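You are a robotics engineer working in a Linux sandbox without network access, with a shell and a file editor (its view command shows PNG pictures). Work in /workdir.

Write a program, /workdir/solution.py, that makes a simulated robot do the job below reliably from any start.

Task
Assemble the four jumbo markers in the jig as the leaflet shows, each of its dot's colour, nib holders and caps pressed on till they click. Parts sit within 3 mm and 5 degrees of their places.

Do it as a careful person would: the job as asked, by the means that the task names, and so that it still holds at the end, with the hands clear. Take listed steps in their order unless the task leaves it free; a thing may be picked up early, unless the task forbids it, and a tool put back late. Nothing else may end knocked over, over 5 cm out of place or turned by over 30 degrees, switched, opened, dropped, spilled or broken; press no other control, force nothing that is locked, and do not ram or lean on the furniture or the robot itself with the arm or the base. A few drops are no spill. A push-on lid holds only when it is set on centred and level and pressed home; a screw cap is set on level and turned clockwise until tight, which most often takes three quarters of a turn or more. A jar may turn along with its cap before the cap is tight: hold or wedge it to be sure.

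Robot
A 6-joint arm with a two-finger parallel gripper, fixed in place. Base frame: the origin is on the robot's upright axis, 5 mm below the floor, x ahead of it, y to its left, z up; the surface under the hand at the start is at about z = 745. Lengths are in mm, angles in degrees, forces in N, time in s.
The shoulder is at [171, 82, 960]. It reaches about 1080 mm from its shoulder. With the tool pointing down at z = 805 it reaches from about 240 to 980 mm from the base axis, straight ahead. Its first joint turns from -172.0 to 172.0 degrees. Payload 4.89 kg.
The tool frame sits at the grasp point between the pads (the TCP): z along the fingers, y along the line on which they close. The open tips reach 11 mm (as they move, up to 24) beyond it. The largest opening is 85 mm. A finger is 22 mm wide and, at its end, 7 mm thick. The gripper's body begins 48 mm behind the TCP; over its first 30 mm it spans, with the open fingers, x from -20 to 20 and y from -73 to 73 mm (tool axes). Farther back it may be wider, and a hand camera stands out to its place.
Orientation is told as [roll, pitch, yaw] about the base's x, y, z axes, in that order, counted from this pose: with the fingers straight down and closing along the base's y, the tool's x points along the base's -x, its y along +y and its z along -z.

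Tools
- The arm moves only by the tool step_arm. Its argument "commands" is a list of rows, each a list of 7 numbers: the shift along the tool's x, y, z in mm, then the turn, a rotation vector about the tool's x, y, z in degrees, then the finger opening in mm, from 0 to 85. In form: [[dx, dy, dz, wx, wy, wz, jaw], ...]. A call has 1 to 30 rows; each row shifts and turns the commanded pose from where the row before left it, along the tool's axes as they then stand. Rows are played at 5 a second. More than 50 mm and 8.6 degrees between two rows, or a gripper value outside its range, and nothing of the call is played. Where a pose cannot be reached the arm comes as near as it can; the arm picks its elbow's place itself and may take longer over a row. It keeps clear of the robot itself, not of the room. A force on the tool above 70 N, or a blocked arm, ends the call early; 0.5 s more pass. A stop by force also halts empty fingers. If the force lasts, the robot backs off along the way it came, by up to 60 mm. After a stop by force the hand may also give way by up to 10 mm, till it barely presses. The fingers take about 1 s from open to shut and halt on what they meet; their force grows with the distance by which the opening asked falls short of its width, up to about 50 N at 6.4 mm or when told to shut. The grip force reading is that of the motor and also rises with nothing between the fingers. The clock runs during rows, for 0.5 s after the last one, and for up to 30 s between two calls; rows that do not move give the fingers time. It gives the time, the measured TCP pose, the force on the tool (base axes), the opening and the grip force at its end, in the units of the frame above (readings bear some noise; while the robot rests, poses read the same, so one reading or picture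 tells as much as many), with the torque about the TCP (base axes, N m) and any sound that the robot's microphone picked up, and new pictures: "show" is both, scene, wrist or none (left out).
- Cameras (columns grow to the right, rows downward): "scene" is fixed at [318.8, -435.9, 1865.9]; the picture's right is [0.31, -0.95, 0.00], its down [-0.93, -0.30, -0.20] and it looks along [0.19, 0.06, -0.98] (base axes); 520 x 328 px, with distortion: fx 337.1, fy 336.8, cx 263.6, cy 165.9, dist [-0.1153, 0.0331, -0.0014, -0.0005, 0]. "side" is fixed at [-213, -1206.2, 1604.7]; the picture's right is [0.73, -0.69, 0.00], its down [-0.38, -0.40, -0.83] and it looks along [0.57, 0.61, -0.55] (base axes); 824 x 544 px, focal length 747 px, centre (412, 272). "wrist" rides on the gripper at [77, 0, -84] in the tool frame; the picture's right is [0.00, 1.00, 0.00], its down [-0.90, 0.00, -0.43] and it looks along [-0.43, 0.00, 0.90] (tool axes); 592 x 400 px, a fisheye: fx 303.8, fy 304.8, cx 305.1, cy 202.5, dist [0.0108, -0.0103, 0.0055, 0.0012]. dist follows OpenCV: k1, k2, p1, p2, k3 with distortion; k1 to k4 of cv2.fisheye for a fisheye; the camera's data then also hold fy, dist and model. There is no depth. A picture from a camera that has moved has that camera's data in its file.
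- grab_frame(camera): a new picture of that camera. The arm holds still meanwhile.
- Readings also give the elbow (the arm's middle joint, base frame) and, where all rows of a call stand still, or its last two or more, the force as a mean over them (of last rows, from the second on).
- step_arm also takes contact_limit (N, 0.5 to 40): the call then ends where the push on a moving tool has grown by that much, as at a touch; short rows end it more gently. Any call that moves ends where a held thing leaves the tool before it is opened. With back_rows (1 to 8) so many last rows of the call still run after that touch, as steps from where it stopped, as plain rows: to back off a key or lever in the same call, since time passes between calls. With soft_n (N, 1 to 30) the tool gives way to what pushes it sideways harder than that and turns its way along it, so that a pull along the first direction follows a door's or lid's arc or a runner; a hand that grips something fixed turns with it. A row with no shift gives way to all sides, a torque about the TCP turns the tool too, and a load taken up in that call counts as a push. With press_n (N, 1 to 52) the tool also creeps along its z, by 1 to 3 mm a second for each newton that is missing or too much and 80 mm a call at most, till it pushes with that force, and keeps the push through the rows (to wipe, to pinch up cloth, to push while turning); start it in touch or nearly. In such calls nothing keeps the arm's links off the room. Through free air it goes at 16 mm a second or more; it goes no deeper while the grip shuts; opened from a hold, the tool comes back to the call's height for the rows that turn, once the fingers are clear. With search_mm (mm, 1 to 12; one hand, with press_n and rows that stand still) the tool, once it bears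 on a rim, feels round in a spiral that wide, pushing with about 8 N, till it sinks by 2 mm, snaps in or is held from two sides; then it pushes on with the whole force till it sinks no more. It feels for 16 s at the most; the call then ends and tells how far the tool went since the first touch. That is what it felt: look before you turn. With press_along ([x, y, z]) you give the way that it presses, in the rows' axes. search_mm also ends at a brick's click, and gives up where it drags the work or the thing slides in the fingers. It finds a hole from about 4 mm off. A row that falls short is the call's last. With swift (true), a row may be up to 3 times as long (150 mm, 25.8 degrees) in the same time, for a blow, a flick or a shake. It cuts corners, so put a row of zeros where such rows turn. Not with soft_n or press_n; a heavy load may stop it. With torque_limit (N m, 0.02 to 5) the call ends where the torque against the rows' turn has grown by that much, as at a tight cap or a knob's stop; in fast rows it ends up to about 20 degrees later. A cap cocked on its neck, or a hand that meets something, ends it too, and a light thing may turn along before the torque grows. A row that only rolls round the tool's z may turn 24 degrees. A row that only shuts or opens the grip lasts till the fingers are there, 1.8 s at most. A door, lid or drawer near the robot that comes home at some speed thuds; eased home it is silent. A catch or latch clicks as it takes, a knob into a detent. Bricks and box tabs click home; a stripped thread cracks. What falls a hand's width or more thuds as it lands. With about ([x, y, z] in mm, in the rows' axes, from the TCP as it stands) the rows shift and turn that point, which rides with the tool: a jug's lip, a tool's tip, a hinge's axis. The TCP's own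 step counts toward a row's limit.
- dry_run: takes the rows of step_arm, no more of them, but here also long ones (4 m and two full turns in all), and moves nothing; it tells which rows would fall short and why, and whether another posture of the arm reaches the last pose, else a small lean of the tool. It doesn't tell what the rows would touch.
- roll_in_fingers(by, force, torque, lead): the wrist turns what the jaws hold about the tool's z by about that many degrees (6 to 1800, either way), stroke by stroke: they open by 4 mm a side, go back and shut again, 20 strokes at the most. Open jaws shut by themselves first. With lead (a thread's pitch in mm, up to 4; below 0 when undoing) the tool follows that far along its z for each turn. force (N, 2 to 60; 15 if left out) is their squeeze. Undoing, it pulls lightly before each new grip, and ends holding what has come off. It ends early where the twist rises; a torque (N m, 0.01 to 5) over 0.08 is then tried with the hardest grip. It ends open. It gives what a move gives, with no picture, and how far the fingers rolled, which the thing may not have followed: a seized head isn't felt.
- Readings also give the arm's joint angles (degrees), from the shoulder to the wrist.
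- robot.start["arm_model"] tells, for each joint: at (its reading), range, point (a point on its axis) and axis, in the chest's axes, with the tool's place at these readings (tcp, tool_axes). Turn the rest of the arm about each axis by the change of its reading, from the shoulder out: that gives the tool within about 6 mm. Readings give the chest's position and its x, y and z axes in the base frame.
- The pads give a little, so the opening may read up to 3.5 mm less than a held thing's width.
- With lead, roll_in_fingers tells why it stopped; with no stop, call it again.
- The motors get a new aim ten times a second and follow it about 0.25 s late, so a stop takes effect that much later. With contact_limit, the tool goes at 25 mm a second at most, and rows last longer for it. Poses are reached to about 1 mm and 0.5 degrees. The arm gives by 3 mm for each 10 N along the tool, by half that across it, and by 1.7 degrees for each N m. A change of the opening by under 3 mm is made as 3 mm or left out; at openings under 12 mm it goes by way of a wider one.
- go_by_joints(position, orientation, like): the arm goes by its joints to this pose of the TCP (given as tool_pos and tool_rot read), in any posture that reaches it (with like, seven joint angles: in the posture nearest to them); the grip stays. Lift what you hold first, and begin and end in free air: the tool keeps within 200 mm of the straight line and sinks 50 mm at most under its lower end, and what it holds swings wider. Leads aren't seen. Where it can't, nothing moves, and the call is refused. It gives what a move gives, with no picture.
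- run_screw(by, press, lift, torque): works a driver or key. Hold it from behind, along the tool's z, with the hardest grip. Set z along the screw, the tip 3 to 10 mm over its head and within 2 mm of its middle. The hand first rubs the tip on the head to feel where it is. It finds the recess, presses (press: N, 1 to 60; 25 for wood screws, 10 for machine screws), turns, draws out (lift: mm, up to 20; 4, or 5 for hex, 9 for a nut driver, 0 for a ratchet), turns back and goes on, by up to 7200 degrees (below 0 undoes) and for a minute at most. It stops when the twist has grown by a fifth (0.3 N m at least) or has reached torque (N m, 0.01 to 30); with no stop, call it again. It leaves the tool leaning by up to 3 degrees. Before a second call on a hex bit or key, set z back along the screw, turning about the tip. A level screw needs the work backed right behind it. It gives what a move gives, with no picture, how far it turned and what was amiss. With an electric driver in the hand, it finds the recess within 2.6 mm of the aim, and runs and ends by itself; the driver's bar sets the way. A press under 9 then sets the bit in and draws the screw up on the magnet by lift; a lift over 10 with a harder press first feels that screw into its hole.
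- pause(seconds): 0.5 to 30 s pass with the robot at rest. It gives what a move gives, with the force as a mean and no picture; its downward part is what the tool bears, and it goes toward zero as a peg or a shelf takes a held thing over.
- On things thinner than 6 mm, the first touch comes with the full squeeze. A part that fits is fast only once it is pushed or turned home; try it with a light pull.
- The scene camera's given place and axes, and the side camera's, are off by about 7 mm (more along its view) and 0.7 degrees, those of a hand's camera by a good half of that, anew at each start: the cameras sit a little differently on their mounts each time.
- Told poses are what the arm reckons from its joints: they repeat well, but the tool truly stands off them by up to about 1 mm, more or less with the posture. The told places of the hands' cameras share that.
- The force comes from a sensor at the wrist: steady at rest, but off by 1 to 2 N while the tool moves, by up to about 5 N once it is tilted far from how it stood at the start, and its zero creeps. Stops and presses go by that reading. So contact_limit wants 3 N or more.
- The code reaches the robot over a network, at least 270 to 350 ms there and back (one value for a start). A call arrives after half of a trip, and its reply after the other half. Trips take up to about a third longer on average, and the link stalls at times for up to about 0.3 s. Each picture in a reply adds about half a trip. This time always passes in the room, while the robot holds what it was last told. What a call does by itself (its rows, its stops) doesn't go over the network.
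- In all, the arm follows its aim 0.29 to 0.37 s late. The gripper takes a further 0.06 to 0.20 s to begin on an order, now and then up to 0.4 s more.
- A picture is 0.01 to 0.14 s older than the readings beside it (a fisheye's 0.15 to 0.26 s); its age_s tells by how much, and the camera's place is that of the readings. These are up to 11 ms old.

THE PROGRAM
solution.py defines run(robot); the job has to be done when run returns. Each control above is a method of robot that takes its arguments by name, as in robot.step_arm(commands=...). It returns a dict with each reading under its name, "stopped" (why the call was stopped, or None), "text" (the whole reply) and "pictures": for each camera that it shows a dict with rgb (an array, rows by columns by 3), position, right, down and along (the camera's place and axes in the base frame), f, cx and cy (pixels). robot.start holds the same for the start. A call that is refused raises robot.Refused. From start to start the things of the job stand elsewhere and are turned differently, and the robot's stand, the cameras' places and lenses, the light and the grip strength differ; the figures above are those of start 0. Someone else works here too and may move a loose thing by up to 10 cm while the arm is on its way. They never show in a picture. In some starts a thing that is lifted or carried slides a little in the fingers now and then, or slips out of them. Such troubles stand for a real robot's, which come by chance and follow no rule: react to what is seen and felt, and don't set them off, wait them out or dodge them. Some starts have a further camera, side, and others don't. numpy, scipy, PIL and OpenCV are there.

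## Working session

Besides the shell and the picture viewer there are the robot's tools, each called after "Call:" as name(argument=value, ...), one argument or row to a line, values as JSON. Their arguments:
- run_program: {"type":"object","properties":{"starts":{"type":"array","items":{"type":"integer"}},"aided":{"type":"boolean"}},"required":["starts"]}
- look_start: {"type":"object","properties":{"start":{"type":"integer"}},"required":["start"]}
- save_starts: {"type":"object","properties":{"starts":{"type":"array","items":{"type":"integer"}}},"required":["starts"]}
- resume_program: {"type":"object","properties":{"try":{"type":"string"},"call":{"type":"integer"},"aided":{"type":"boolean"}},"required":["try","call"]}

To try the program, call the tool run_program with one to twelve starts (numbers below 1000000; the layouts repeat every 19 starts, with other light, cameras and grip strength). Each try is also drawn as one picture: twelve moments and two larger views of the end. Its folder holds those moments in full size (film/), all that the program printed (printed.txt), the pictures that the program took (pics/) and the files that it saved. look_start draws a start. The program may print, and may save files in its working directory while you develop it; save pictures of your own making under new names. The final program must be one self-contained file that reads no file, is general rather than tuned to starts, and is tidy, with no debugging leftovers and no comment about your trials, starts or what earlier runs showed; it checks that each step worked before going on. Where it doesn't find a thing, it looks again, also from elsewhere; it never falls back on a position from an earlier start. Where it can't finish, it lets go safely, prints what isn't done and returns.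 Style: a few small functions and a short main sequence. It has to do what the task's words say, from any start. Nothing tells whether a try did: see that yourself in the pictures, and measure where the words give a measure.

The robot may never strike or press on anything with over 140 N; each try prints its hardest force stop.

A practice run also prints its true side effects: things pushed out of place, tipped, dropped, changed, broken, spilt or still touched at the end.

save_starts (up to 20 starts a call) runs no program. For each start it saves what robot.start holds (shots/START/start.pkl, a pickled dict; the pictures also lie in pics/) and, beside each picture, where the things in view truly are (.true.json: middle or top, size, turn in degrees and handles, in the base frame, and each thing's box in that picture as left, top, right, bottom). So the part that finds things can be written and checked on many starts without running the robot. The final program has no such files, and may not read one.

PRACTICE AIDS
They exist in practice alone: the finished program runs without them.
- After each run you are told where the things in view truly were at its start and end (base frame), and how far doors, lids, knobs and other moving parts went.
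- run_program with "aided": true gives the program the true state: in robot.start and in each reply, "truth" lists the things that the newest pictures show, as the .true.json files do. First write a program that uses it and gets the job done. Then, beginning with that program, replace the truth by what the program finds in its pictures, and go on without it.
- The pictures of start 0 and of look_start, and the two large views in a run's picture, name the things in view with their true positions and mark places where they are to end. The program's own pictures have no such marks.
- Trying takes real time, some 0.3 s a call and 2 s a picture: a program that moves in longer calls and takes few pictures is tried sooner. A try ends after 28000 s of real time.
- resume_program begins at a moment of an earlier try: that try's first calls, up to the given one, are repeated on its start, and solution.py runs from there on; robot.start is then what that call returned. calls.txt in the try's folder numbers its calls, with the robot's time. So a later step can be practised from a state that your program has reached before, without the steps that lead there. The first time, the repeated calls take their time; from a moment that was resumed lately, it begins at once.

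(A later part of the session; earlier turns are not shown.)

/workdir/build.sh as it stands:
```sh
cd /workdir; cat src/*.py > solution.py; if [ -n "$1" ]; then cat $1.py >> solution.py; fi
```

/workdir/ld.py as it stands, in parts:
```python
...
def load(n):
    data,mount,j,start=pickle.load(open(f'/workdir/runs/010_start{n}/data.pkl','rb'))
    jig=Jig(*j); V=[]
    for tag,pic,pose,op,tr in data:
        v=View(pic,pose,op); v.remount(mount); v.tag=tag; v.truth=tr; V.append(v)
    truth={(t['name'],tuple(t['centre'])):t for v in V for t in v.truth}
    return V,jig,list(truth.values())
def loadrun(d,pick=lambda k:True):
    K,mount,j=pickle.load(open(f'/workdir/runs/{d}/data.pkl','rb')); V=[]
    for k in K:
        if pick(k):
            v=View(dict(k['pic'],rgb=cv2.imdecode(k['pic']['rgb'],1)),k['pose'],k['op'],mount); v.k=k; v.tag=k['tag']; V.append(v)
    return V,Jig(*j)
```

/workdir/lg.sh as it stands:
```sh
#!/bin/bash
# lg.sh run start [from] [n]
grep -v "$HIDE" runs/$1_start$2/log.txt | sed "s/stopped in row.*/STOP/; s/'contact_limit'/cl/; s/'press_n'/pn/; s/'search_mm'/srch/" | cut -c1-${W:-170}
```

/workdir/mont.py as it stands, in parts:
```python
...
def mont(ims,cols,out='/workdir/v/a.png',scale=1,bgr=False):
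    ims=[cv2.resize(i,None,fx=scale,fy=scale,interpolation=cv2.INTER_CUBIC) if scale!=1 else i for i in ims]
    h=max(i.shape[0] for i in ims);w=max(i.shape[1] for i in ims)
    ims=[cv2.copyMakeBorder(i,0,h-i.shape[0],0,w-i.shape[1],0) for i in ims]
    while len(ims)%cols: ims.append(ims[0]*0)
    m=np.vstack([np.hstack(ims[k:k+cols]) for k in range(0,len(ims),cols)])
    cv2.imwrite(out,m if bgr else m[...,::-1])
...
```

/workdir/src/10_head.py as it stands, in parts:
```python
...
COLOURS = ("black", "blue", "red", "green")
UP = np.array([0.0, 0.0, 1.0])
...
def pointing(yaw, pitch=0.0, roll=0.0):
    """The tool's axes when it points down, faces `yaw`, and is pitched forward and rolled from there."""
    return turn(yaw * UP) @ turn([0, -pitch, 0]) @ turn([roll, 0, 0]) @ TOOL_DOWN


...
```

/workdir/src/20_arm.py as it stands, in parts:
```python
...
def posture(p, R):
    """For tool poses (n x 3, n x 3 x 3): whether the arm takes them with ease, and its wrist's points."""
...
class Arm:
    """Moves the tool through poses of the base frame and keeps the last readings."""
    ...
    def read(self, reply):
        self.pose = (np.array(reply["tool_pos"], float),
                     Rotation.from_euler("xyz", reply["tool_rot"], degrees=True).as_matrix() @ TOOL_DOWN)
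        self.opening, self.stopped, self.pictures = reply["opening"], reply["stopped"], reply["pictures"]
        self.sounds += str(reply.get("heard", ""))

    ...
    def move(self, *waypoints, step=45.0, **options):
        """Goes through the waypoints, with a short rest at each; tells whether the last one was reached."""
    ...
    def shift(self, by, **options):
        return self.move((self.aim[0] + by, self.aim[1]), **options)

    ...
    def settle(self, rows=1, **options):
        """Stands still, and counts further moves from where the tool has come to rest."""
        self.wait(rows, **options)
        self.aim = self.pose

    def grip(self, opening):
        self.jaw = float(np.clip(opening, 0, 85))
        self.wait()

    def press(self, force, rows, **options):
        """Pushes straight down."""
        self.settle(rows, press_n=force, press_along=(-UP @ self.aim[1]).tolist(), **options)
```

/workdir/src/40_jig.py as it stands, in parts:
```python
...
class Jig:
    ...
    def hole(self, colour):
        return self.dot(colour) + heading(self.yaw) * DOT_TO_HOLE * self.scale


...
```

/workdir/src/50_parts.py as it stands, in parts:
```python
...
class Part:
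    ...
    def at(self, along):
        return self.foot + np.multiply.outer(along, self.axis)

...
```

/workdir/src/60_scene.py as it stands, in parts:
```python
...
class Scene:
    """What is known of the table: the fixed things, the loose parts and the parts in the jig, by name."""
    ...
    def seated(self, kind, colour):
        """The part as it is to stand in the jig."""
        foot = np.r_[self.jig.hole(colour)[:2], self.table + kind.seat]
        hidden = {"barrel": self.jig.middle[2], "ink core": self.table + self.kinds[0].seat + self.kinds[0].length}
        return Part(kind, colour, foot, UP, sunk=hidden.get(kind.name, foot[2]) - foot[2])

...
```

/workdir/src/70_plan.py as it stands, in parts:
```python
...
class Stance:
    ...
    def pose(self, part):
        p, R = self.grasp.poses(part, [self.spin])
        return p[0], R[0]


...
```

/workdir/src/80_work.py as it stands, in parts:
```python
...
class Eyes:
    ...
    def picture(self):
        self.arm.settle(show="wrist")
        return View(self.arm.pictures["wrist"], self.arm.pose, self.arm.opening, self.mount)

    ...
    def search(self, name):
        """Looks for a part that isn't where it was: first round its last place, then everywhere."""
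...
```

```bash
cd /workdir && export HIDE=zzz; ./lg.sh 012 4 | sed -n '44,72p'; echo; ./lg.sh 012 1 | sed -n '3,8p;113,127p;192,236p'
```

```text
    #113 t260 1 {cl: 7} pos [569.0, -304.8, 812.4] F [0.4, -0.4, 2.3] op 24.1   
  done blue barrel m0.00 at [ 568.8 -305.2  781.6] ax [0. 0. 1.] err [ 1.2  0.2 -0.6] tilt 0 yaw -49.0
#116 t264 FIT red barrel
  #121 inspect red barrel m0.74 at [635.1 151.7 748. ] ax [0.16 0.99 0.04] err [-0.1 -3.7 -2. ] tilt 90 yaw 170.0 2 
  #121 take red barrel slant 60 w 23.9 open 37.9 cost 3
   hover 1 red barrel m0.12 at [632.3 155.7 758.4] ax [-0.08  0.97  0.21] err [ 50.7  50.3 -12.4] tilt 90 yaw -18.0
the red barrel isn't where it was
#125 t289 FIT red barrel
   FORGET red barrel
  #130 SEARCH red barrel
  #140 inspect red barrel m0.80 at [679.6 198.  745.9] ax [-0.3  -0.95  0.  ] err [3.4 8.  0.1] tilt 90 yaw -18.0 2 
  #140 take red barrel slant 60 w 23.9 open 37.9 cost 6
   hover 1 red barrel m0.93 at [680.2 197.3 745.9] ax [-0.3  -0.95  0.  ] err [2.8 8.7 0.1] tilt 90 yaw -18.0
   hover 3 red barrel m0.81 at [680.  197.5 745.9] ax [-0.3  -0.95  0.  ] err [3.  8.5 0.1] tilt 90 yaw -18.0
    #145 t339 1 {cl: 8} pos [670.3, 169.4, 762.2] F [-0.7, -1.4, -1.7] op 38.4   
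   held 24.1
  #147 insert red barrel [ 549.6 -354.   811.9]
    #148 t347 25 {} pos [586.7, -298.2, 911.8] F [0.3, -2.2, -2.5] op 0.0 STOP
a move was cut short (STOP
#149 t348 FIT blue ink core
  #149 SEARCH red barrel
  #160 inspect blue ink core m0.88 at [569.4 -93.7 783.7] ax [ 0. -0.  1.] err [ 1.6 -0.3  0.3] tilt 0 yaw -94.0 2 
  #160 take blue ink core slant 0 w 13.9 open 27.9 cost 0
   hover 1 blue ink core m0.83 at [568.5 -93.2 783.7] ax [ 0. -0.  1.] err [ 2.5 -0.8  0.3] tilt 0 yaw -94.0
   hover 3 blue ink core m0.84 at [569.2 -93.4 783.7] ax [ 0. -0.  1.] err [ 1.8 -0.6  0.3] tilt 0 yaw -94.0
    #165 t392 1 {cl: 8} pos [568.8, -92.6, 838.1] F [0.3, -0.3, -0.5] op 27.9   
   held 14.0
  #167 insert blue ink core [ 568.8 -305.2  842.9]
   #169 in hand: blue ink core m0.84 at [ 569.7 -304.8  880. ] ax [ 0. -0.  1.] err [ 2.3 -1.2 -1. ] tilt 0 yaw -107.0 op 14.0

  #45 inspect black cap m0.90 at [600.7 225.7 747.3] ax [ 0.98  0.2  -0.  ] err [ 0.3  0.3 -0.3] tilt 90 yaw 11.0 2 [0.92, 0.25]
  #49 inspect black nib holder m0.83 at [524.8 428.  747.9] ax [-0.91 -0.42  0.  ] err [-0.8 -0.   0.1] tilt 90 yaw -155.0 2 
  #49 take black nib holder slant 90 w 51.5 open 65.5 cost 39
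   hover 1 black nib holder m0.06 at [522.7 437.3 747.9] ax [-0.98  0.18  0.  ] err [ 75.3 -41.3   0.1] tilt 90 yaw -144.0
the black nib holder isn't where it was
   FORGET black nib holder
#240 t554 FIT red nib holder
  #245 inspect red nib holder m0.86 at [299.8 443.9 747.9] ax [0.56 0.83 0.  ] err [0.2 0.1 0.1] tilt 90 yaw 145.0 2 
  #245 take red nib holder slant 60 w 23.9 open 37.9 cost 3
   hover 1 None
   hover 3 red nib holder m0.86 at [299.8 443.9 747.9] ax [0.56 0.83 0.  ] err [0.2 0.1 0.1] tilt 90 yaw 145.0
    #250 t575 1 {cl: 8} pos [294.4, 436.8, 763.9] F [-2.1, 0.5, -0.6] op 38.0   
   held 23.9
  #252 insert red nib holder [417.9 488.6 835.1]
   #254 in hand: red nib holder m0.86 at [428.9 501.9 875.2] ax [0. 0. 1.] err [0.1 0.1 0.8] tilt 0 yaw -144.0 op 23.9
    #256 t588 1 {cl: 7} pos [418.2, 489.3, 838.8] F [0.8, 0.4, 1.5] op 23.9 STOP
    #257 t591 8 {pn: 20} pos [417.9, 488.4, 837.5] F [-0.1, 0.6, 19.6] op 23.9   
    #258 t593 8 {pn: 36} pos [417.7, 487.7, 835.8] F [-0.7, 0.6, 35.7] op 23.9   
    #259 t596 8 {pn: 52} pos [416.9, 488.0, 834.6] F [-0.3, 1.1, 50.1] op 23.9   
    #260 t598 5 {pn: 2} pos [418.2, 489.4, 835.7] F [1.4, 1.3, 3.6] op 23.9   
the red nib holder didn't click
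  done red cap m0.00 at [428.6 501.2 860.8] ax [0. 0. 1.] err [-0.6 -0.2 -1.8] tilt 0 yaw -130.0
#372 t850 FIT blue cap
  #377 inspect blue cap m0.97 at [633.3 347.6 747.3] ax [-0.67 -0.74  0.  ] err [-0.3 -0.6 -0.3] tilt 90 yaw -133.0 2 [None, 0.26]
  #377 take blue cap slant 66 w 22.7 open 36.7 cost 6
   hover 1 blue cap m0.87 at [632.4 347.  747.3] ax [-0.68 -0.73  0.  ] err [ 0.6 -0.  -0.3] tilt 90 yaw -133.0
   hover 3 blue cap m0.89 at [632.8 347.2 747.3] ax [-0.68 -0.73  0.  ] err [ 0.2 -0.2 -0.3] tilt 90 yaw -133.0
    #382 t873 1 {cl: 8} pos [629.7, 343.2, 764.3] F [0.2, 0.2, 0.0] op 36.7   
   held 23.6
  #384 insert blue cap [379.4 525.8 865.6]
    #385 t882 30 {} pos [389.2, 341.9, 1035.2] F [-0.6, 0.4, -0.2] op 0.0 STOP
a move was cut short (STOP
#386 t883 FIT green cap
  #386 SEARCH blue cap
  #397 inspect green cap m0.89 at [790.2 428.8 747.3] ax [ 0.9  -0.43 -0.  ] err [-0.2  0.2 -0.3] tilt 90 yaw -25.0 2 [0.91, None]
  #397 take green cap slant 66 w 22.7 open 36.7 cost 14
   hover 1 green cap m0.91 at [790.6 427.6 747.3] ax [ 0.91 -0.41  0.  ] err [-0.6  1.4 -0.3] tilt 90 yaw -25.0
   hover 3 green cap m0.86 at [790.4 428.1 747.3] ax [ 0.91 -0.42  0.  ] err [-0.4  0.9 -0.3] tilt 90 yaw -25.0
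    #402 t921 1 {cl: 8} pos [792.9, 422.8, 766.5] F [0.1, 0.1, 0.4] op 36.4   
   held 22.9
  #404 insert green cap [451.6 450.9 865.6]
   #406 in hand: green cap m0.86 at [466.  462.8 899.9] ax [0. 0. 1.] err [-0.   0.2  0.1] tilt 0 yaw -151.0 op 22.9
    #408 t934 1 {cl: 7} pos [451.9, 450.4, 865.3] F [1.1, 0.0, 2.3] op 22.9   
    #409 t936 8 {pn: 20} pos [451.5, 450.2, 863.2] F [0.7, -1.1, 19.2] op 22.9  snap 
    #410 t938 5 {pn: 2} pos [451.6, 451.3, 864.1] F [1.9, -0.2, 1.3] op 22.9   
  done green cap m0.00 at [466.6 463.5 860.8] ax [0. 0. 1.] err [-0.6  0.5 -1.8] tilt 0 yaw -151.0
#413 t942 FIT blue cap
  #418 inspect blue cap m0.91 at [439.6 380.3 747.3] ax [-0.89 -0.45  0.  ] err [-0.6 -0.3 -0.3] tilt 90 yaw 117.0 2 [0.94, 0.43]
  #418 take blue cap slant 90 w 38.1 open 52.1 cost 29
   hover 1 blue cap m0.92 at [439.3 380.8 747.3] ax [-0.89 -0.45  0.  ] err [-0.3 -0.8 -0.3] tilt 90 yaw 117.0
   hover 3 blue cap m0.90 at [439.5 380.4 747.3] ax [-0.9  -0.44  0.  ] err [-0.5 -0.4 -0.3] tilt 90 yaw 117.0
    #423 t966 1 {cl: 8} pos [439.2, 380.6, 761.3] F [-0.4, 0.0, 0.1] op 52.0   
   held 38.0
  #425 lay blue cap [435. 319. 747.]
    #427 t977 1 {cl: 4} pos [435.2, 318.8, 761.2] F [-0.2, -0.7, 0.2] op 38.0 STOP
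  #434 inspect blue cap m0.94 at [437.2 315.5 747.3] ax [0.8 0.6 0. ] err [-0.2  0.5 -0.3] tilt 90 yaw -53.0 2 [0.78, 0.5]
  #434 take blue cap slant 60 w 22.7 open 36.7 cost 3
   hover 1 blue cap m0.95 at [438.2 315.7 747.3] ax [0.81 0.59 0.  ] err [-1.2  0.3 -0.3] tilt 90 yaw -53.0
   hover 3 blue cap m0.92 at [437.9 315.7 747.3] ax [0.8  0.59 0.  ] err [-0.9  0.3 -0.3] tilt 90 yaw -53.0
    #439 t1003 1 {cl: 8} pos [443.7, 319.5, 764.4] F [-1.1, 0.0, 0.2] op 36.4   
   held 23.6
  #441 insert blue cap [379.5 525.8 868.4]
   #443 in hand: blue cap m0.92 at [390.8 538.3 900.8] ax [0.01 0.   1.  ] err [ 0.2 -0.3  0.2] tilt 1 yaw -75.0 op 23.6
    #445 t1016 1 {cl: 7} pos [379.5, 525.7, 867.9] F [0.8, 0.9, 0.4] op 23.6   
    #446 t1018 8 {pn: 20} pos [379.2, 525.7, 865.8] F [-0.2, -1.1, 20.8] op 23.6  snap 
    #447 t1020 5 {pn: 2} pos [379.3, 525.9, 866.4] F [1.1, 0.2, 3.8] op 23.6   
```

```bash
cd /workdir && export HIDE=zzz; ./lg.sh 012 7 | sed -n '3,25p;144,158p;186,201p'; echo; ./lg.sh 012 9 | sed -n '103,116p;156,162p;186,204p'
```

```text
  #43 inspect green cap m0.92 at [ 719.7 -240.6  751.8] ax [ 0.97 -0.23  0.  ] err [ 0.3 -0.4  1.2] tilt 90 yaw -13.0 2 [0.8, None]
  #47 inspect blue nib holder m0.70 at [ 691.3 -145.6  752.4] ax [-0.33  0.94  0.  ] err [-0.3 -0.4  0.6] tilt 90 yaw 110.0 2 
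  #47 roll blue nib holder [21.  7. -0.]
    #51 t120 1 {cl: 4} pos [693.8, -159.2, 789.4] F [0.3, -0.4, 0.8] op 0.0 STOP
    #52 t122 4 {pn: 5} pos [693.9, -159.3, 788.8] F [0.2, 0.8, 4.4] op 0.0   
    #53 t124 8 {pn: 5} pos [714.4, -151.8, 789.2] F [-0.1, 0.6, 4.2] op 0.0   
  #60 inspect blue nib holder m0.79 at [ 702.9 -137.1  751.7] ax [-0.31  0.89 -0.33] err [ 0.1  0.1 -0.7] tilt 110 yaw 28.0 2 
  #60 take blue nib holder slant 120 w 24.3 open 30.3 cost 14
   hover 1 blue nib holder m0.54 at [ 703.1 -137.5  751.7] ax [-0.33  0.89 -0.33] err [-0.1  0.5 -0.7] tilt 110 yaw 28.0
   hover 3 blue nib holder m0.71 at [ 703.  -137.1  751.7] ax [-0.31  0.89 -0.33] err [ 0.   0.1 -0.7] tilt 110 yaw 28.0
    #65 t152 1 {cl: 8} pos [709.2, -155.4, 774.9] F [0.3, -0.4, 0.2] op 30.4   
   held 24.7
  #67 lay blue nib holder [ 503. -181.  752.]
    #69 t163 1 {cl: 4} pos [491.7, -176.5, 769.3] F [0.0, 1.2, 0.7] op 24.7 STOP
  #76 inspect blue nib holder m0.79 at [ 523.4 -183.2  751.7] ax [ 0.85 -0.42 -0.33] err [ 0.6 -0.8 -0.7] tilt 110 yaw -97.0 2 
  #76 take blue nib holder slant 105 w 24.3 open 38.3 cost 0
   hover 1 blue nib holder m0.68 at [ 524.  -183.6  751.7] ax [ 0.85 -0.41 -0.33] err [-0.  -0.4 -0.7] tilt 110 yaw -97.0
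   hover 3 blue nib holder m0.74 at [ 523.7 -183.4  751.7] ax [ 0.85 -0.41 -0.33] err [ 0.3 -0.6 -0.7] tilt 110 yaw -97.0
    #81 t187 1 {cl: 8} pos [512.6, -178.4, 771.8] F [0.0, 0.1, 0.3] op 38.7   
   held 24.7
  #83 lay blue nib holder [ 503. -181.  752.]
    #85 t194 1 {cl: 4} pos [498.4, -179.3, 771.1] F [0.4, -0.1, 2.2] op 24.7 STOP
  #92 inspect blue nib holder m0.78 at [ 519.8 -190.9  751.7] ax [ 0.92 -0.22 -0.33] err [ 1.2 -1.1 -0.7] tilt 110 yaw -95.0 2 
#301 t643 FIT black nib holder
  #306 inspect black nib holder m0.75 at [ 684.  -457.5  752.4] ax [0.95 0.31 0.  ] err [ 0.  -0.5  0.6] tilt 90 yaw 18.0 2 
  #306 take black nib holder slant 60 w 24.3 open 38.3 cost 3
   hover 1 None
   hover 3 black nib holder m0.75 at [ 684.  -457.5  752.4] ax [0.95 0.32 0.  ] err [ 0.  -0.5  0.6] tilt 90 yaw 18.0
    #311 t666 1 {cl: 8} pos [675.6, -460.2, 767.3] F [-0.3, -0.8, 0.4] op 38.5   
   held 25.2
  #313 insert black nib holder [ 635.6 -100.3  840.9]
   #315 in hand: black nib holder m0.75 at [ 649.8 -102.3  882.1] ax [0. 0. 1.] err [-0.8 -0.7  0.9] tilt 0 yaw 171.0 op 25.2
    #317 t679 1 {cl: 7} pos [635.3, -100.7, 849.9] F [0.7, 2.5, 1.0] op 25.2 STOP
    #318 t682 8 {pn: 20} pos [635.1, -100.6, 848.9] F [0.3, 0.9, 19.0] op 25.2   
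    #319 t684 8 {pn: 36} pos [635.1, -101.1, 848.2] F [0.3, 0.4, 36.0] op 25.2   
    #320 t687 8 {pn: 52} pos [634.6, -101.2, 847.8] F [1.1, 0.9, 52.0] op 25.2   
    #321 t689 5 {pn: 2} pos [636.4, -101.4, 849.7] F [0.6, 2.3, 3.5] op 25.2   
the black nib holder didn't click
  done red nib holder m0.00 at [ 647.8 -211.8  850. ] ax [0. 0. 1.] err [-0.8 -1.2  0. ] tilt 0 yaw 160.0
#370 t793 FIT blue nib holder
  #375 inspect blue nib holder m0.90 at [ 520.4 -203.   751.7] ax [ 0.94  0.13 -0.33] err [ 0.6 -1.  -0.7] tilt 110 yaw -108.0 2 
  #375 take blue nib holder slant 66 w 24.3 open 38.3 cost 24
   hover 1 None
   hover 3 blue nib holder m0.90 at [ 520.3 -203.   751.7] ax [ 0.94  0.13 -0.33] err [ 0.7 -1.  -0.7] tilt 110 yaw -108.0
    #380 t815 1 {cl: 8} pos [508.6, -201.7, 772.2] F [-0.9, -0.7, -0.7] op 38.5   
   held 24.7
  #382 insert blue nib holder [ 633.  -154.5  832.4]
   #384 in hand: blue nib holder m0.90 at [ 648.7 -157.2  882.2] ax [-0.  0.  1.] err [ 0.3 -0.8  0.8] tilt 1 yaw -37.0 op 24.7
    #386 t829 1 {cl: 7} pos [633.5, -154.5, 842.5] F [1.0, 2.9, -0.1] op 24.7 STOP
    #387 t831 8 {pn: 20} pos [632.8, -154.7, 841.6] F [1.6, 2.2, 18.9] op 24.7   
    #388 t834 8 {pn: 36} pos [632.7, -154.9, 841.1] F [0.9, 3.1, 35.6] op 24.7   
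    #389 t836 8 {pn: 52} pos [631.9, -155.2, 840.2] F [1.8, 2.0, 52.3] op 24.7   
    #390 t838 5 {pn: 2} pos [633.4, -154.8, 842.0] F [0.6, 3.2, 5.1] op 24.7   
the blue nib holder didn't click

  #221 inspect green nib holder m0.80 at [ 257.6 -910.5  761.9] ax [0.84 0.54 0.  ] err [0.4 0.5 0.1] tilt 90 yaw 33.0 2 
  #221 take green nib holder slant 66 w 24.2 open 38.2 cost 4
   hover 1 None
   hover 3 green nib holder m0.80 at [ 257.6 -910.5  761.9] ax [0.84 0.54 0.  ] err [0.4 0.5 0.1] tilt 90 yaw 33.0
    #226 t533 1 {cl: 8} pos [247.9, -916.5, 776.9] F [1.2, 1.7, 0.6] op 38.8   
   held 24.8
  #228 insert green nib holder [ 314.2 -649.7  847.2]
   #230 in hand: green nib holder m0.80 at [ 324.3 -661.4  891. ] ax [0.01 0.01 1.  ] err [-0.3  1.4  0. ] tilt 2 yaw 120.0 op 24.5
    #232 t547 1 {cl: 7} pos [314.5, -649.8, 855.6] F [-0.4, 1.7, 2.5] op 24.5 STOP
    #233 t550 8 {pn: 20} pos [314.3, -649.0, 854.9] F [1.4, -0.3, 19.9] op 24.5   
    #234 t553 8 {pn: 36} pos [314.2, -649.1, 853.9] F [3.7, 0.5, 35.7] op 24.5   
    #235 t555 8 {pn: 52} pos [314.0, -648.3, 852.2] F [3.1, -0.6, 50.5] op 24.5   
    #236 t558 5 {pn: 2} pos [314.3, -649.9, 854.0] F [-0.2, 1.4, 4.1] op 24.5   
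the green nib holder didn't click
  done blue nib holder m0.00 at [ 392.4 -577.6  858.9] ax [0. 0. 1.] err [-0.4  0.6 -0.9] tilt 2 yaw 51.0
#305 t727 FIT blue cap
  #310 inspect blue cap m0.85 at [  21.1 -645.8  761.2] ax [ 0.04 -1.    0.  ] err [-0.1 -0.2 -0.2] tilt 90 yaw -177.0 2 [0.69, None]
  #310 take blue cap slant 60 w 22.9 open 36.9 cost 3
a move was cut short (None)
#313 t744 FIT red cap
  #317 inspect red cap m0.95 at [ 338.6 -749.9  761.2] ax [ 0.84 -0.54  0.  ] err [ 0.4 -0.1 -0.2] tilt 90 yaw -33.0 2 [0.7, None]
    #352 t846 5 {pn: 10, srch: 5} pos [313.3, -653.7, 893.4] F [2.6, 7.0, 7.0] op 23.6   [0.2, -5.2, -4.2]
    #353 t848 5 {pn: 2} pos [312.9, -653.8, 893.6] F [2.8, 6.1, 2.5] op 23.6   
  done green cap m0.00 at [ 324.1 -661.5  876. ] ax [0. 0. 1.] err [1.9 0.5 0. ] tilt 2 yaw 130.0
#356 t852 FIT black cap
  #356 SEARCH black cap
  #381 inspect black cap m0.28 at [ 277.7 -621.   769. ] ax [-0.  0.  1.] err [ 1.3 -9.  -8. ] tilt 90 yaw 68.0 2 [None, -0.09]
  #381 take black cap slant 15 w 22.9 open 36.9 cost 1
   hover 1 black cap m0.10 at [ 280.2 -623.2  769. ] ax [-0.  0.  1.] err [-1.2 -6.8 -8. ] tilt 90 yaw 68.0
the black cap isn't where it was
#385 t912 FIT black cap
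  #390 inspect black cap m0.26 at [ 277.1 -620.9  769. ] ax [-0.  0.  1.] err [ 1.9 -9.1 -8. ] tilt 90 yaw 68.0 2 [None, -0.18]
  #390 take black cap slant 15 w 22.9 open 36.9 cost 1
   hover 1 black cap m0.17 at [ 269.2 -622.9  769. ] ax [-0.  0.  1.] err [ 9.8 -7.1 -8. ] tilt 90 yaw 68.0
the black cap isn't where it was
#394 t931 FIT blue cap
  #399 inspect blue cap m0.83 at [  21.2 -646.2  761.2] ax [ 0.03 -1.    0.  ] err [-0.2  0.2 -0.2] tilt 90 yaw -177.0 2 [0.69, None]
  #399 take blue cap slant 60 w 22.9 open 36.9 cost 3
a move was cut short (None)
END calls 403 pics 116 clock 948.9 real 715 cpu 85
```

```bash
cd /workdir
cat > exp.py <<'E'

import sys, pickle
def tr(arm, rep_truth, xy):
    return [(t['name'].split()[-1], t['centre'], t['tilt']) for t in rep_truth if np.hypot(t['centre'][0]-xy[0], t['centre'][1]-xy[1]) < 20 and 'core' not in t['name']]
class Spy:
    def __init__(s, robot): s.r=robot; s.start=robot.start; s.Refused=robot.Refused; s.xy=(0,0)
    def __getattr__(s, name):
        def call(**k):
            if 'press_n' in k or 'contact_limit' in k: k['show']='wrist'
            rep=getattr(s.r,name)(**k)
            o={a:b for a,b in k.items() if a not in('commands','press_along','show')}
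            if rep['pictures'] or rep.get('heard'):
                print('t%.0f'%rep['clock'],o,'pos',rep['tool_pos'],'F',rep['wrist_force'],'T',rep['wrist_torque'],'op',rep['opening'],(rep['stopped'] or '')[:14],rep.get('heard',''),tr(None,rep.get('truth',[]),s.xy))
            return rep
        return call
def run(robot):
    sys.stdout=open('log.txt','w',buffering=1)
    spy=Spy(robot); arm=Arm(spy); arm.jaw=0
    best=None
    for n in (3,7,9,15,1,4):
        j=Jig(*pickle.load(open(f'/workdir/runs/012_start{n}/data.pkl','rb'))[2])
        for c in COLOURS:
            d=np.linalg.norm((j.hole(c)-arm.pose[0])[:2])
            if best is None or abs(d-15)<best[0]: best=(abs(d-15),n,j,c)
    _,n,j,c=best; print(n,c,j); scene=Scene(j); seated=scene.seated(scene.kinds[2],c); spy.xy=seated.foot[:2]
    print('seated middle',seated.at(seated.kind.length/2),'shoulder',seated.at(seated.kind.body[1]))
    arm.settle(show='wrist')
    arm.shift(-25*UP,contact_limit=7)
    arm.press(12,6); arm.press(2,4)
    arm.grip(45); arm.settle(show='wrist')
    arm.shift(70*UP)
    R=pointing(j.yaw+90); sh=seated.at(seated.kind.body[1]); op=2*seated.kind.white[0][2]+1.5
    arm.jaw=op
    arm.move((sh+UP*(24+60),R)); arm.move((sh+UP*(24+14),R)); arm.settle(show='wrist')
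    arm.shift(-20*UP,contact_limit=5)
    for f in (15,25,35,45,52):
        arm.press(f,8)
        if 'snap' in arm.sounds: break
    arm.press(2,5); arm.grip(40); arm.shift(40*UP); arm.settle(show='wrist')
E
./build.sh exp; python3 - <<'E'
import re
for n in (3,7,9,15,1,4):
    L=open(f'/workdir/runs/012_start{n}/log.txt').read().split('\n')
    for i,l in enumerate(L):
        if 'in hand' in l and 'nib' in l:
            seg=[x for x in L[i+1:i+9] if x.startswith('    #')]
            out=[]
            for x in seg:
                m=re.search(r"#(\d+) .*?(\{.*?\}) pos \[.*?, .*?, (.*?)\] F \[.*?, .*?, (.*?)\]",x)
                out.append('%s/%s%s'%(m.group(3),m.group(4),'*' if 'snap' in x else ''))
            tgt=[x for x in L[i-3:i] if 'insert' in x][0].split()[-1]
            print(n,l.split()[0],l.split()[3],tgt,' '.join(out))
E
```

```text
3 #307 green 850.5] 858.1/-1.3 854.4/19.0 842.7/25.8 808.5/32.0 809.1/2.8
3 #331 black 854.1] 861.3/-0.7 857.1/21.7 841.7/27.1 810.4/39.1 811.3/2.4
3 #355 blue 850.5] 858.5/-1.4 854.3/18.4 844.1/24.7 810.5/25.0 810.6/2.9
3 #379 red 841.8] 851.4/-3.9 846.3/16.5 831.9/22.3 809.5/-4.9 809.5/-3.7
7 #315 black 840.9] 849.9/1.0 848.9/19.0 848.2/36.0 847.8/52.0 849.7/3.5
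7 #339 green ] 853.9/2.0 852.5/21.1 851.8/36.7 851.2/52.9 853.5/5.9
7 #363 red ] 848.1/-1.3 843.2/19.0* 843.6/3.1
7 #384 blue 832.4] 842.5/-0.1 841.6/18.9 841.1/35.6 840.2/52.3 842.0/5.1
9 #230 green 847.2] 855.6/2.5 854.9/19.9 853.9/35.7 852.2/50.5 854.0/4.1
9 #255 black 849.9] 853.9/1.6 851.9/18.7 848.9/33.3* 849.1/3.5
9 #277 red 852.9] 856.8/1.9 851.4/17.4* 851.8/3.4
9 #298 blue 868.5] 871.9/2.0 865.9/19.2* 866.4/1.8
15 #226 red 850.4] 857.5/1.8 854.5/18.0 847.8/32.6 818.2/25.2 818.9/2.9
15 #251 blue 850.4] 858.4/1.0 855.4/18.8 846.0/24.9 818.9/24.3 819.6/3.0
15 #276 black 850.4] 857.6/4.6 854.2/15.8 845.4/24.8 814.7/21.2 815.5/3.0
1 #254 red 835.1] 838.8/1.5 837.5/19.6 835.8/35.7 834.6/50.1 835.7/3.6
1 #279 blue ] 842.7/1.1 836.7/20.0* 837.6/2.1
1 #300 green ] 842.2/0.1 836.8/19.6* 837.3/2.6
1 #323 black ] 841.3/1.7 836.3/19.5* 836.6/1.2
4 #245 green 833.2] 837.0/-1.0 831.7/21.7* 832.0/2.1
4 #266 blue ] 839.5/-2.4 834.1/19.5* 834.8/0.6
4 #288 black 826.9] 835.9/-0.6 834.7/20.1 834.2/25.6 833.3/26.2 833.2/1.2
4 #312 red ] 834.9/-2.8 829.5/19.3 828.8/35.5 801.5/26.2 802.2/0.8
```

Call:
resume_program(
  try="012_start7",
  call=316,
  aided=true,
)

```text
start 7: the program ran to its end; ended at 715 s after 19 calls; force stops 1, the hardest at 70 N; side effects: none; picture: runs/013_start7/film.png
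truly, at the start (base frame, mm): marker barrel middle [746.0, -85.0, 784.0], turned -127.0 degrees; ink core middle [645.0, 157.0, 792.0], turned -92.0 degrees; marker barrel middle [884.0, 134.0, 784.0], turned 65.0 degrees; ink core middle [642.0, 48.0, 792.0], turned -92.0 degrees; marker barrel middle [516.0, -60.0, 784.0], turned 86.0 degrees; ink core middle [647.0, 211.0, 792.0], turned -92.0 degrees; marker barrel middle [766.0, 242.0, 784.0], turned 117.0 degrees; ink core middle [643.0, 102.0, 792.0], turned -92.0 degrees; nib holder middle [684.0, -458.0, 753.0], turned 18.0 degrees; jumbo cap middle [572.0, -292.0, 753.0], turned -115.0 degrees; nib holder middle [691.0, -146.0, 753.0], turned 110.0 degrees; jumbo cap middle [739.0, -384.0, 753.0], turned -120.0 degrees; nib holder middle [783.0, -277.0, 753.0], turned -170.0 degrees; jumbo cap middle [555.0, -491.0, 753.0], turned -120.0 degrees; nib holder middle [728.0, -594.0, 753.0], turned 61.0 degrees; jumbo cap middle [720.0, -241.0, 753.0], turned -13.0 degrees
truly, at the end (base frame, mm): marker barrel middle [651.0, -105.0, 790.0], turned -167.0 degrees; ink core middle [651.0, -105.0, 797.0], turned -112.0 degrees; marker barrel middle [649.0, -158.0, 790.0], turned 45.0 degrees; ink core middle [649.0, -159.0, 797.0], turned -103.0 degrees; marker barrel middle [648.0, -213.0, 790.0], turned 46.0 degrees; ink core middle [649.0, -213.0, 797.0], turned -134.0 degrees; marker barrel middle [646.0, -267.0, 790.0], turned 77.0 degrees; ink core middle [647.0, -267.0, 797.0], turned -122.0 degrees; nib holder middle [651.0, -105.0, 850.0], turned 171.0 degrees; jumbo cap middle [572.0, -292.0, 753.0], turned -115.0 degrees; nib holder middle [521.0, -204.0, 751.0], turned -108.0 degrees; jumbo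 cap middle [739.0, -384.0, 753.0], turned -120.0 degrees; nib holder middle [783.0, -277.0, 753.0], turned -170.0 degrees; jumbo cap middle [555.0, -491.0, 753.0], turned -120.0 degrees; nib holder middle [728.0, -594.0, 753.0], turned 61.0 degrees; jumbo cap middle [720.0, -241.0, 753.0], turned -13.0 degrees
```

Call:
resume_program(
  try="012_start3",
  call=308,
  aided=true,
)

```text
start 3: the program ran to its end; ended at 764 s after 19 calls; force stops 0; side effects: none; picture: runs/014_start3/film.png
truly, at the start (base frame, mm): marker barrel middle [744.0, -14.0, 793.0], turned -161.0 degrees; ink core middle [611.0, 208.0, 801.0], turned -86.0 degrees; marker barrel middle [724.0, 54.0, 793.0], turned -22.0 degrees; ink core middle [619.0, 98.0, 801.0], turned -86.0 degrees; marker barrel middle [785.0, -188.0, 793.0], turned 161.0 degrees; ink core middle [607.0, 263.0, 801.0], turned -86.0 degrees; marker barrel middle [686.0, 352.0, 761.0], turned 139.0 degrees; ink core middle [615.0, 153.0, 801.0], turned -86.0 degrees; nib holder middle [453.0, -175.0, 761.0], turned -25.0 degrees; jumbo cap middle [703.0, -300.0, 760.0], turned -5.0 degrees; nib holder middle [764.0, -112.0, 761.0], turned -78.0 degrees; jumbo cap middle [730.0, -191.0, 760.0], turned -156.0 degrees; nib holder middle [582.0, -169.0, 761.0], turned -34.0 degrees; jumbo cap middle [593.0, -430.0, 760.0], turned 130.0 degrees; nib holder middle [486.0, -521.0, 761.0], turned 18.0 degrees; jumbo cap middle [592.0, -364.0, 760.0], turned -42.0 degrees
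truly, at the end (base frame, mm): marker barrel middle [647.0, -50.0, 799.0], turned -161.0 degrees; ink core middle [646.0, -50.0, 806.0], turned -101.0 degrees; marker barrel middle [651.0, -104.0, 799.0], turned -62.0 degrees; ink core middle [651.0, -105.0, 806.0], turned -112.0 degrees; marker barrel middle [655.0, -160.0, 799.0], turned 160.0 degrees; ink core middle [655.0, -160.0, 806.0], turned -111.0 degrees; marker barrel middle [659.0, -215.0, 799.0], turned 118.0 degrees; ink core middle [660.0, -215.0, 806.0], turned -121.0 degrees; nib holder middle [453.0, -175.0, 761.0], turned -25.0 degrees; jumbo cap middle [703.0, -300.0, 760.0], turned -5.0 degrees; nib holder middle [764.0, -112.0, 761.0], turned -78.0 degrees; jumbo cap middle [497.0, -1.0, 760.0], turned 87.0 degrees; nib holder middle [529.0, -133.0, 759.0], turned 64.0 degrees; jumbo cap middle [467.0, -408.0, 760.0], turned -129.0 degrees; nib holder middle [659.0, -215.0, 860.0], turned 170.0 degrees; jumbo cap middle [592.0, -364.0, 760.0], turned -42.0 degrees
```

```bash
cd /workdir && cut -c1-260 runs/013_start7/log.txt; cut -c1-260 runs/014_start3/log.txt; ls runs/013_start7/pics | head -40
```

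```text
3 blue Jig(middle=array([ 626.52014868, -134.49600788,  787.57114943]), yaw=np.float64(4.300812971856083), scale=np.float64(1.0635307804209826), order=('green', 'red', 'blue', 'black'))
seated middle [ 649.89932349 -105.00789958  859.67853635] shoulder [ 649.89932349 -105.00789958  857.9768871 ]
t679 {} pos [635.5, -100.6, 866.1] F [0.9, 2.3, -0.5] T [-0.17, 0.0, -0.33] op 25.2   [('barrel', [651.0, -105.0, 790.0], 0), ('holder', [650.0, -104.0, 876.0], 1)]
t681 {'contact_limit': 7} pos [635.3, -100.7, 850.1] F [0.2, 2.8, 1.4] T [-0.22, -0.06, -0.4] op 25.2 stopped in row  [('barrel', [651.0, -105.0, 790.0], 0), ('holder', [649.0, -104.0, 860.0], 1)]
t683 {'press_n': 12} pos [635.7, -101.2, 849.5] F [0.8, 2.1, 11.6] T [-0.38, -0.22, -0.43] op 25.2   [('barrel', [652.0, -105.0, 790.0], 1), ('holder', [650.0, -104.0, 859.0], 1)]
t685 {'press_n': 2} pos [635.7, -100.6, 849.8] F [0.6, 2.2, 2.5] T [-0.22, -0.11, -0.35] op 25.2   [('barrel', [652.0, -105.0, 790.0], 0), ('holder', [650.0, -104.0, 859.0], 1)]
t688 {} pos [635.6, -100.6, 848.9] F [0.6, 2.4, -0.5] T [-0.17, -0.02, -0.35] op 44.7   [('barrel', [651.0, -104.0, 790.0], 0), ('holder', [650.0, -103.0, 859.0], 1)]
t696 {} pos [650.0, -105.2, 896.1] F [0.0, -0.1, 0.1] T [0.0, 0.0, 0.01] op 20.0   [('barrel', [651.0, -104.0, 790.0], 0), ('holder', [650.0, -103.0, 859.0], 1)]
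t698 {'contact_limit': 5} pos [650.6, -105.3, 880.2] F [-0.2, 0.1, 1.2] T [-0.02, -0.06, 0.0] op 20.0 stopped in row  [('barrel', [652.0, -105.0, 790.0], 1), ('holder', [650.0, -103.0, 859.0], 3)]
t701 {'press_n': 15} pos [651.2, -105.6, 879.3] F [0.0, 0.6, 15.0] T [0.01, -0.14, 0.0] op 20.0   [('barrel', [652.0, -105.0, 790.0], 2), ('holder', [651.0, -103.0, 858.0], 4)]
t704 {'press_n': 25} pos [651.6, -105.4, 878.8] F [-0.2, 1.6, 24.1] T [-0.01, -0.23, 0.01] op 20.3   [('barrel', [652.0, -105.0, 790.0], 2), ('holder', [651.0, -103.0, 858.0], 6)]
t706 {'press_n': 35} pos [652.0, -105.2, 878.4] F [-1.5, 1.6, 35.2] T [0.04, -0.27, 0.03] op 19.2   [('barrel', [652.0, -105.0, 790.0], 3), ('holder', [652.0, -102.0, 858.0], 7)]
t709 {'press_n': 45} pos [651.5, -106.2, 870.0] F [-1.2, -0.8, 27.9] T [0.01, -0.01, 0.0] op 18.7  snap [('barrel', [651.0, -104.0, 789.0], 1), ('holder', [651.0, -104.0, 849.0], 1)]
t711 {'press_n': 2} pos [650.4, -105.4, 871.1] F [1.2, -1.0, 3.8] T [-0.02, -0.08, -0.02] op 18.5   [('barrel', [651.0, -104.0, 790.0], 2), ('holder', [649.0, -103.0, 850.0], 2)]
t715 {} pos [650.1, -105.5, 910.1] F [-0.1, -0.2, -0.7] T [0.01, -0.02, -0.02] op 40.3   [('barrel', [651.0, -105.0, 790.0], 0), ('holder', [651.0, -105.0, 850.0], 0)]
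3 green Jig(middle=array([ 626.52014868, -134.49600788,  787.57114943]), yaw=np.float64(4.300812971856083), scale=np.float64(1.0635307804209826), order=('green', 'red', 'blue', 'black'))
seated middle [ 658.19407561 -215.30363855  859.67853635] shoulder [ 658.19407561 -215.30363855  857.9768871 ]
t723 {} pos [643.0, -212.1, 876.4] F [0.8, 1.6, -3.2] T [-0.03, -0.23, -0.18] op 25.6   [('barrel', [659.0, -215.0, 799.0], 0), ('holder', [658.0, -215.0, 887.0], 0)]
t725 {'contact_limit': 7} pos [643.0, -212.2, 858.0] F [0.8, 1.6, -1.0] T [-0.03, -0.26, -0.17] op 25.6 stopped in row  [('barrel', [659.0, -215.0, 798.0], 0), ('holder', [658.0, -215.0, 868.0], 0)]
t728 {'press_n': 12} pos [642.8, -212.6, 856.1] F [0.9, 2.2, 12.4] T [-0.09, -0.51, -0.19] op 25.6   [('barrel', [658.0, -215.0, 798.0], 0), ('holder', [658.0, -215.0, 866.0], 1)]
t730 {'press_n': 2} pos [643.2, -212.8, 856.7] F [0.9, 1.9, 3.0] T [-0.04, -0.29, -0.18] op 25.6   [('barrel', [659.0, -215.0, 798.0], 0), ('holder', [658.0, -215.0, 867.0], 0)]
t734 {} pos [642.7, -212.7, 856.9] F [0.6, 1.7, -2.9] T [-0.02, -0.22, -0.18] op 44.8   [('barrel', [658.0, -215.0, 799.0], 0), ('holder', [657.0, -216.0, 869.0], 3)]
t744 {} pos [658.8, -215.3, 893.6] F [0.2, -0.2, -0.1] T [0.05, 0.05, 0.0] op 19.6   [('barrel', [658.0, -215.0, 799.0], 0), ('holder', [658.0, -216.0, 869.0], 3)]
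t745 {'contact_limit': 5} pos [659.2, -215.6, 889.6] F [-0.1, 0.5, 1.2] T [-0.03, -0.01, 0.01] op 19.6 stopped in row  [('barrel', [659.0, -215.0, 799.0], 0), ('holder', [659.0, -216.0, 869.0], 1)]
t748 {'press_n': 15} pos [659.4, -216.1, 887.1] F [-0.3, 0.9, 14.3] T [-0.04, 0.01, 0.0] op 20.0   [('barrel', [659.0, -216.0, 798.0], 0), ('holder', [659.0, -217.0, 867.0], 0)]
t751 {'press_n': 25} pos [659.9, -216.3, 884.8] F [-1.2, 2.4, 25.2] T [0.03, 0.09, 0.01] op 20.4   [('barrel', [659.0, -216.0, 798.0], 1), ('holder', [659.0, -217.0, 865.0], 1)]
t754 {'press_n': 35} pos [659.7, -216.3, 883.6] F [-2.4, 2.9, 34.8] T [0.11, 0.1, 0.0] op 18.3   [('barrel', [659.0, -216.0, 798.0], 1), ('holder', [660.0, -217.0, 863.0], 1)]
t757 {'press_n': 45} pos [659.7, -216.4, 879.8] F [-3.4, 4.4, 42.8] T [0.12, 0.34, -0.01] op 18.1  snap [('barrel', [660.0, -216.0, 798.0], 1), ('holder', [660.0, -217.0, 859.0], 1)]
t759 {'press_n': 2} pos [659.3, -215.7, 880.4] F [0.2, 0.6, 3.4] T [0.0, 0.04, -0.01] op 18.1   [('barrel', [659.0, -216.0, 799.0], 1), ('holder', [660.0, -216.0, 860.0], 1)]
t764 {} pos [658.6, -215.5, 918.7] F [0.4, 0.2, -0.7] T [0.0, 0.07, -0.03] op 40.5   [('barrel', [659.0, -215.0, 799.0], 0), ('holder', [659.0, -215.0, 860.0], 0)]
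363_wrist.json
363_wrist.png
364_wrist.json
364_wrist.png
365_wrist.json
365_wrist.png
367_wrist.json
367_wrist.png
369_wrist.json
369_wrist.png
373_wrist.json
373_wrist.png
374_wrist.json
374_wrist.png
375_wrist.json
375_wrist.png
376_wrist.json
376_wrist.png
377_wrist.json
377_wrist.png
378_wrist.json
378_wrist.png
379_wrist.json
379_wrist.png
382_wrist.json
382_wrist.png
```

```bash
cd /workdir && cat ld.py | tail -22; cat mont.py; cat o5.py; cat > st1.py <<'E'
import pickle,sys,numpy as np,re
exec(open('ld.py').read())
for n in (1,3,4,6,7,9,15):
    K,mount,j=pickle.load(open(f'runs/012_start{n}/data.pkl','rb')); jig=Jig(*j)
    T={}
    for k in K:
        for t in k['truth']:
            if 'barrel' in t['name'] and t['tilt']==0:
                for c in COLOURS:
                    d=np.array(t['centre'])-jig.hole(c)
                    if np.hypot(*d[:2])<5 and t['centre'][2]-jig.table<54: T.setdefault(c,[]).append(np.r_[(d@jig.axes)[:2],t['centre'][2]-jig.table-47.9*jig.scale])
    print(n,'s %.3f'%jig.scale,'r %.0f'%np.hypot(*jig.middle[:2]),mount.round(1),[np.mean(T[c],0).round(1).tolist() for c in jig.order if c in T])
E
python3 st1.py
```

```text
from solution import *
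import pickle
def load(n):
    data,mount,j,start=pickle.load(open(f'/workdir/runs/010_start{n}/data.pkl','rb'))
    jig=Jig(*j); V=[]
    for tag,pic,pose,op,tr in data:
        v=View(pic,pose,op); v.remount(mount); v.tag=tag; v.truth=tr; V.append(v)
    truth={(t['name'],tuple(t['centre'])):t for v in V for t in v.truth}
    return V,jig,list(truth.values())
def loadrun(d,pick=lambda k:True):
    K,mount,j=pickle.load(open(f'/workdir/runs/{d}/data.pkl','rb')); V=[]
    for k in K:
        if pick(k):
            v=View(dict(k['pic'],rgb=cv2.imdecode(k['pic']['rgb'],1)),k['pose'],k['op'],mount); v.k=k; v.tag=k['tag']; V.append(v)
    return V,Jig(*j)
import sys,cv2,numpy as np
def mont(ims,cols,out='/workdir/v/a.png',scale=1,bgr=False):
    ims=[cv2.resize(i,None,fx=scale,fy=scale,interpolation=cv2.INTER_CUBIC) if scale!=1 else i for i in ims]
    h=max(i.shape[0] for i in ims);w=max(i.shape[1] for i in ims)
    ims=[cv2.copyMakeBorder(i,0,h-i.shape[0],0,w-i.shape[1],0) for i in ims]
    while len(ims)%cols: ims.append(ims[0]*0)
    m=np.vstack([np.hstack(ims[k:k+cols]) for k in range(0,len(ims),cols)])
    cv2.imwrite(out,m if bgr else m[...,::-1])
if __name__=='__main__':
    mont([cv2.imread(f) for f in sys.argv[3:]],int(sys.argv[1]),scale=float(sys.argv[2]),bgr=True)
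from e1 import *
from mont import mont
def crop(v,c,size,im,out=170):
    px=v.pixels(c); w=int(304*size/np.linalg.norm(c-v.eye)); 
    return cv2.resize(cv2.getRectSubPix(im,(w,w),tuple(px)),(out,out),interpolation=cv2.INTER_CUBIC)
if __name__=='__main__':
  ims=[]
  for n in (19,11,15,33):
    V,jig,T=load(n)
    for p in parts_of(V,jig,T):
        if p.kind.name!='barrel' or p.colour not in('black','green'): continue
        N=sorted([v for v in V if v.shows(p.at(np.array([0,p.kind.length]))).all()],key=lambda v:np.linalg.norm(v.eye-p.heart))
        for v in (N[0],min(N[:6],key=lambda v:unit(v.eye-p.heart)[2])):
            ims.append(crop(v,p.at(50),110,v.picture['rgb']))
            ims.append(crop(v,p.at(50),110,(np.dstack([v.maps[p.colour],v.maps['white'],v.maps['white']])*255).astype(np.uint8)))
  mont(ims,8)
1 s 1.030 r 637 [ 4.7  3.8  3.7 -0.1  0.5  0.2] [[-0.3, 0.6, -1.3], [-0.6, 0.2, -1.3], [-0.2, 0.0, -1.3], [-0.9, -0.2, -1.3]]
3 s 1.064 r 641 [-2.  -0.5 -4.3 -0.  -0.  -0.1] [[0.8, -0.0, -0.2], [1.0, 0.1, -0.2], [0.9, 0.7, -0.2], [0.9, -0.1, -0.2]]
4 s 0.994 r 636 [ 1.2  3.6 -3.1 -0.   0.3 -0.1] [[0.9, -0.5, -0.6], [1.2, 0.3, -0.6], [2.1, 0.6, -0.6]]
6 s 1.077 r 760 [ 0.6  2.6  2.9 -0.1  0.6 -0.1] [[0.3, 1.1, -1.5], [-0.7, 0.3, -1.5], [-0.4, 0.8, -1.5], [-0.7, 0.7, -1.5]]
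7 s 1.047 r 650 [-4.4  0.5 -1.1  0.   0.3 -0.2] [[-0.6, -0.8, -0.4], [-0.2, -1.2, -0.4], [-0.1, -0.8, -0.4], [0.4, -1.2, -0.4]]
9 s 1.041 r 683 [-1.1  4.5 -1.3  0.1  0.1  0. ] [[0.1, 0.8, -1.6], [0.2, 0.2, -1.6], [0.1, 0.8, -1.6], [-0.0, 0.7, -1.6]]
15 s 1.021 r 627 [-0.2  3.1 -1.   0.4  0.3 -0.2] [[-0.0, -0.5, -0.2], [0.2, -0.6, -0.2], [0.1, -0.1, -0.2], [-0.0, 0.3, -0.2]]
```

```bash
cd /workdir && cat > o6.py <<'E'
from ld import *
from mont import mont
ims=[]
for n,pick in ((7,(315,339,363,384)),(9,(230,255)),(4,(288,312))):
    V,jig=loadrun(f'012_start{n}',lambda k:k['n'] in pick)
    for v in V:
        ims.append(v.picture['rgb'][130:400,190:420])
mont(ims,4,scale=1.5)
E
python3 o6.py
```

```text
(no output)
```

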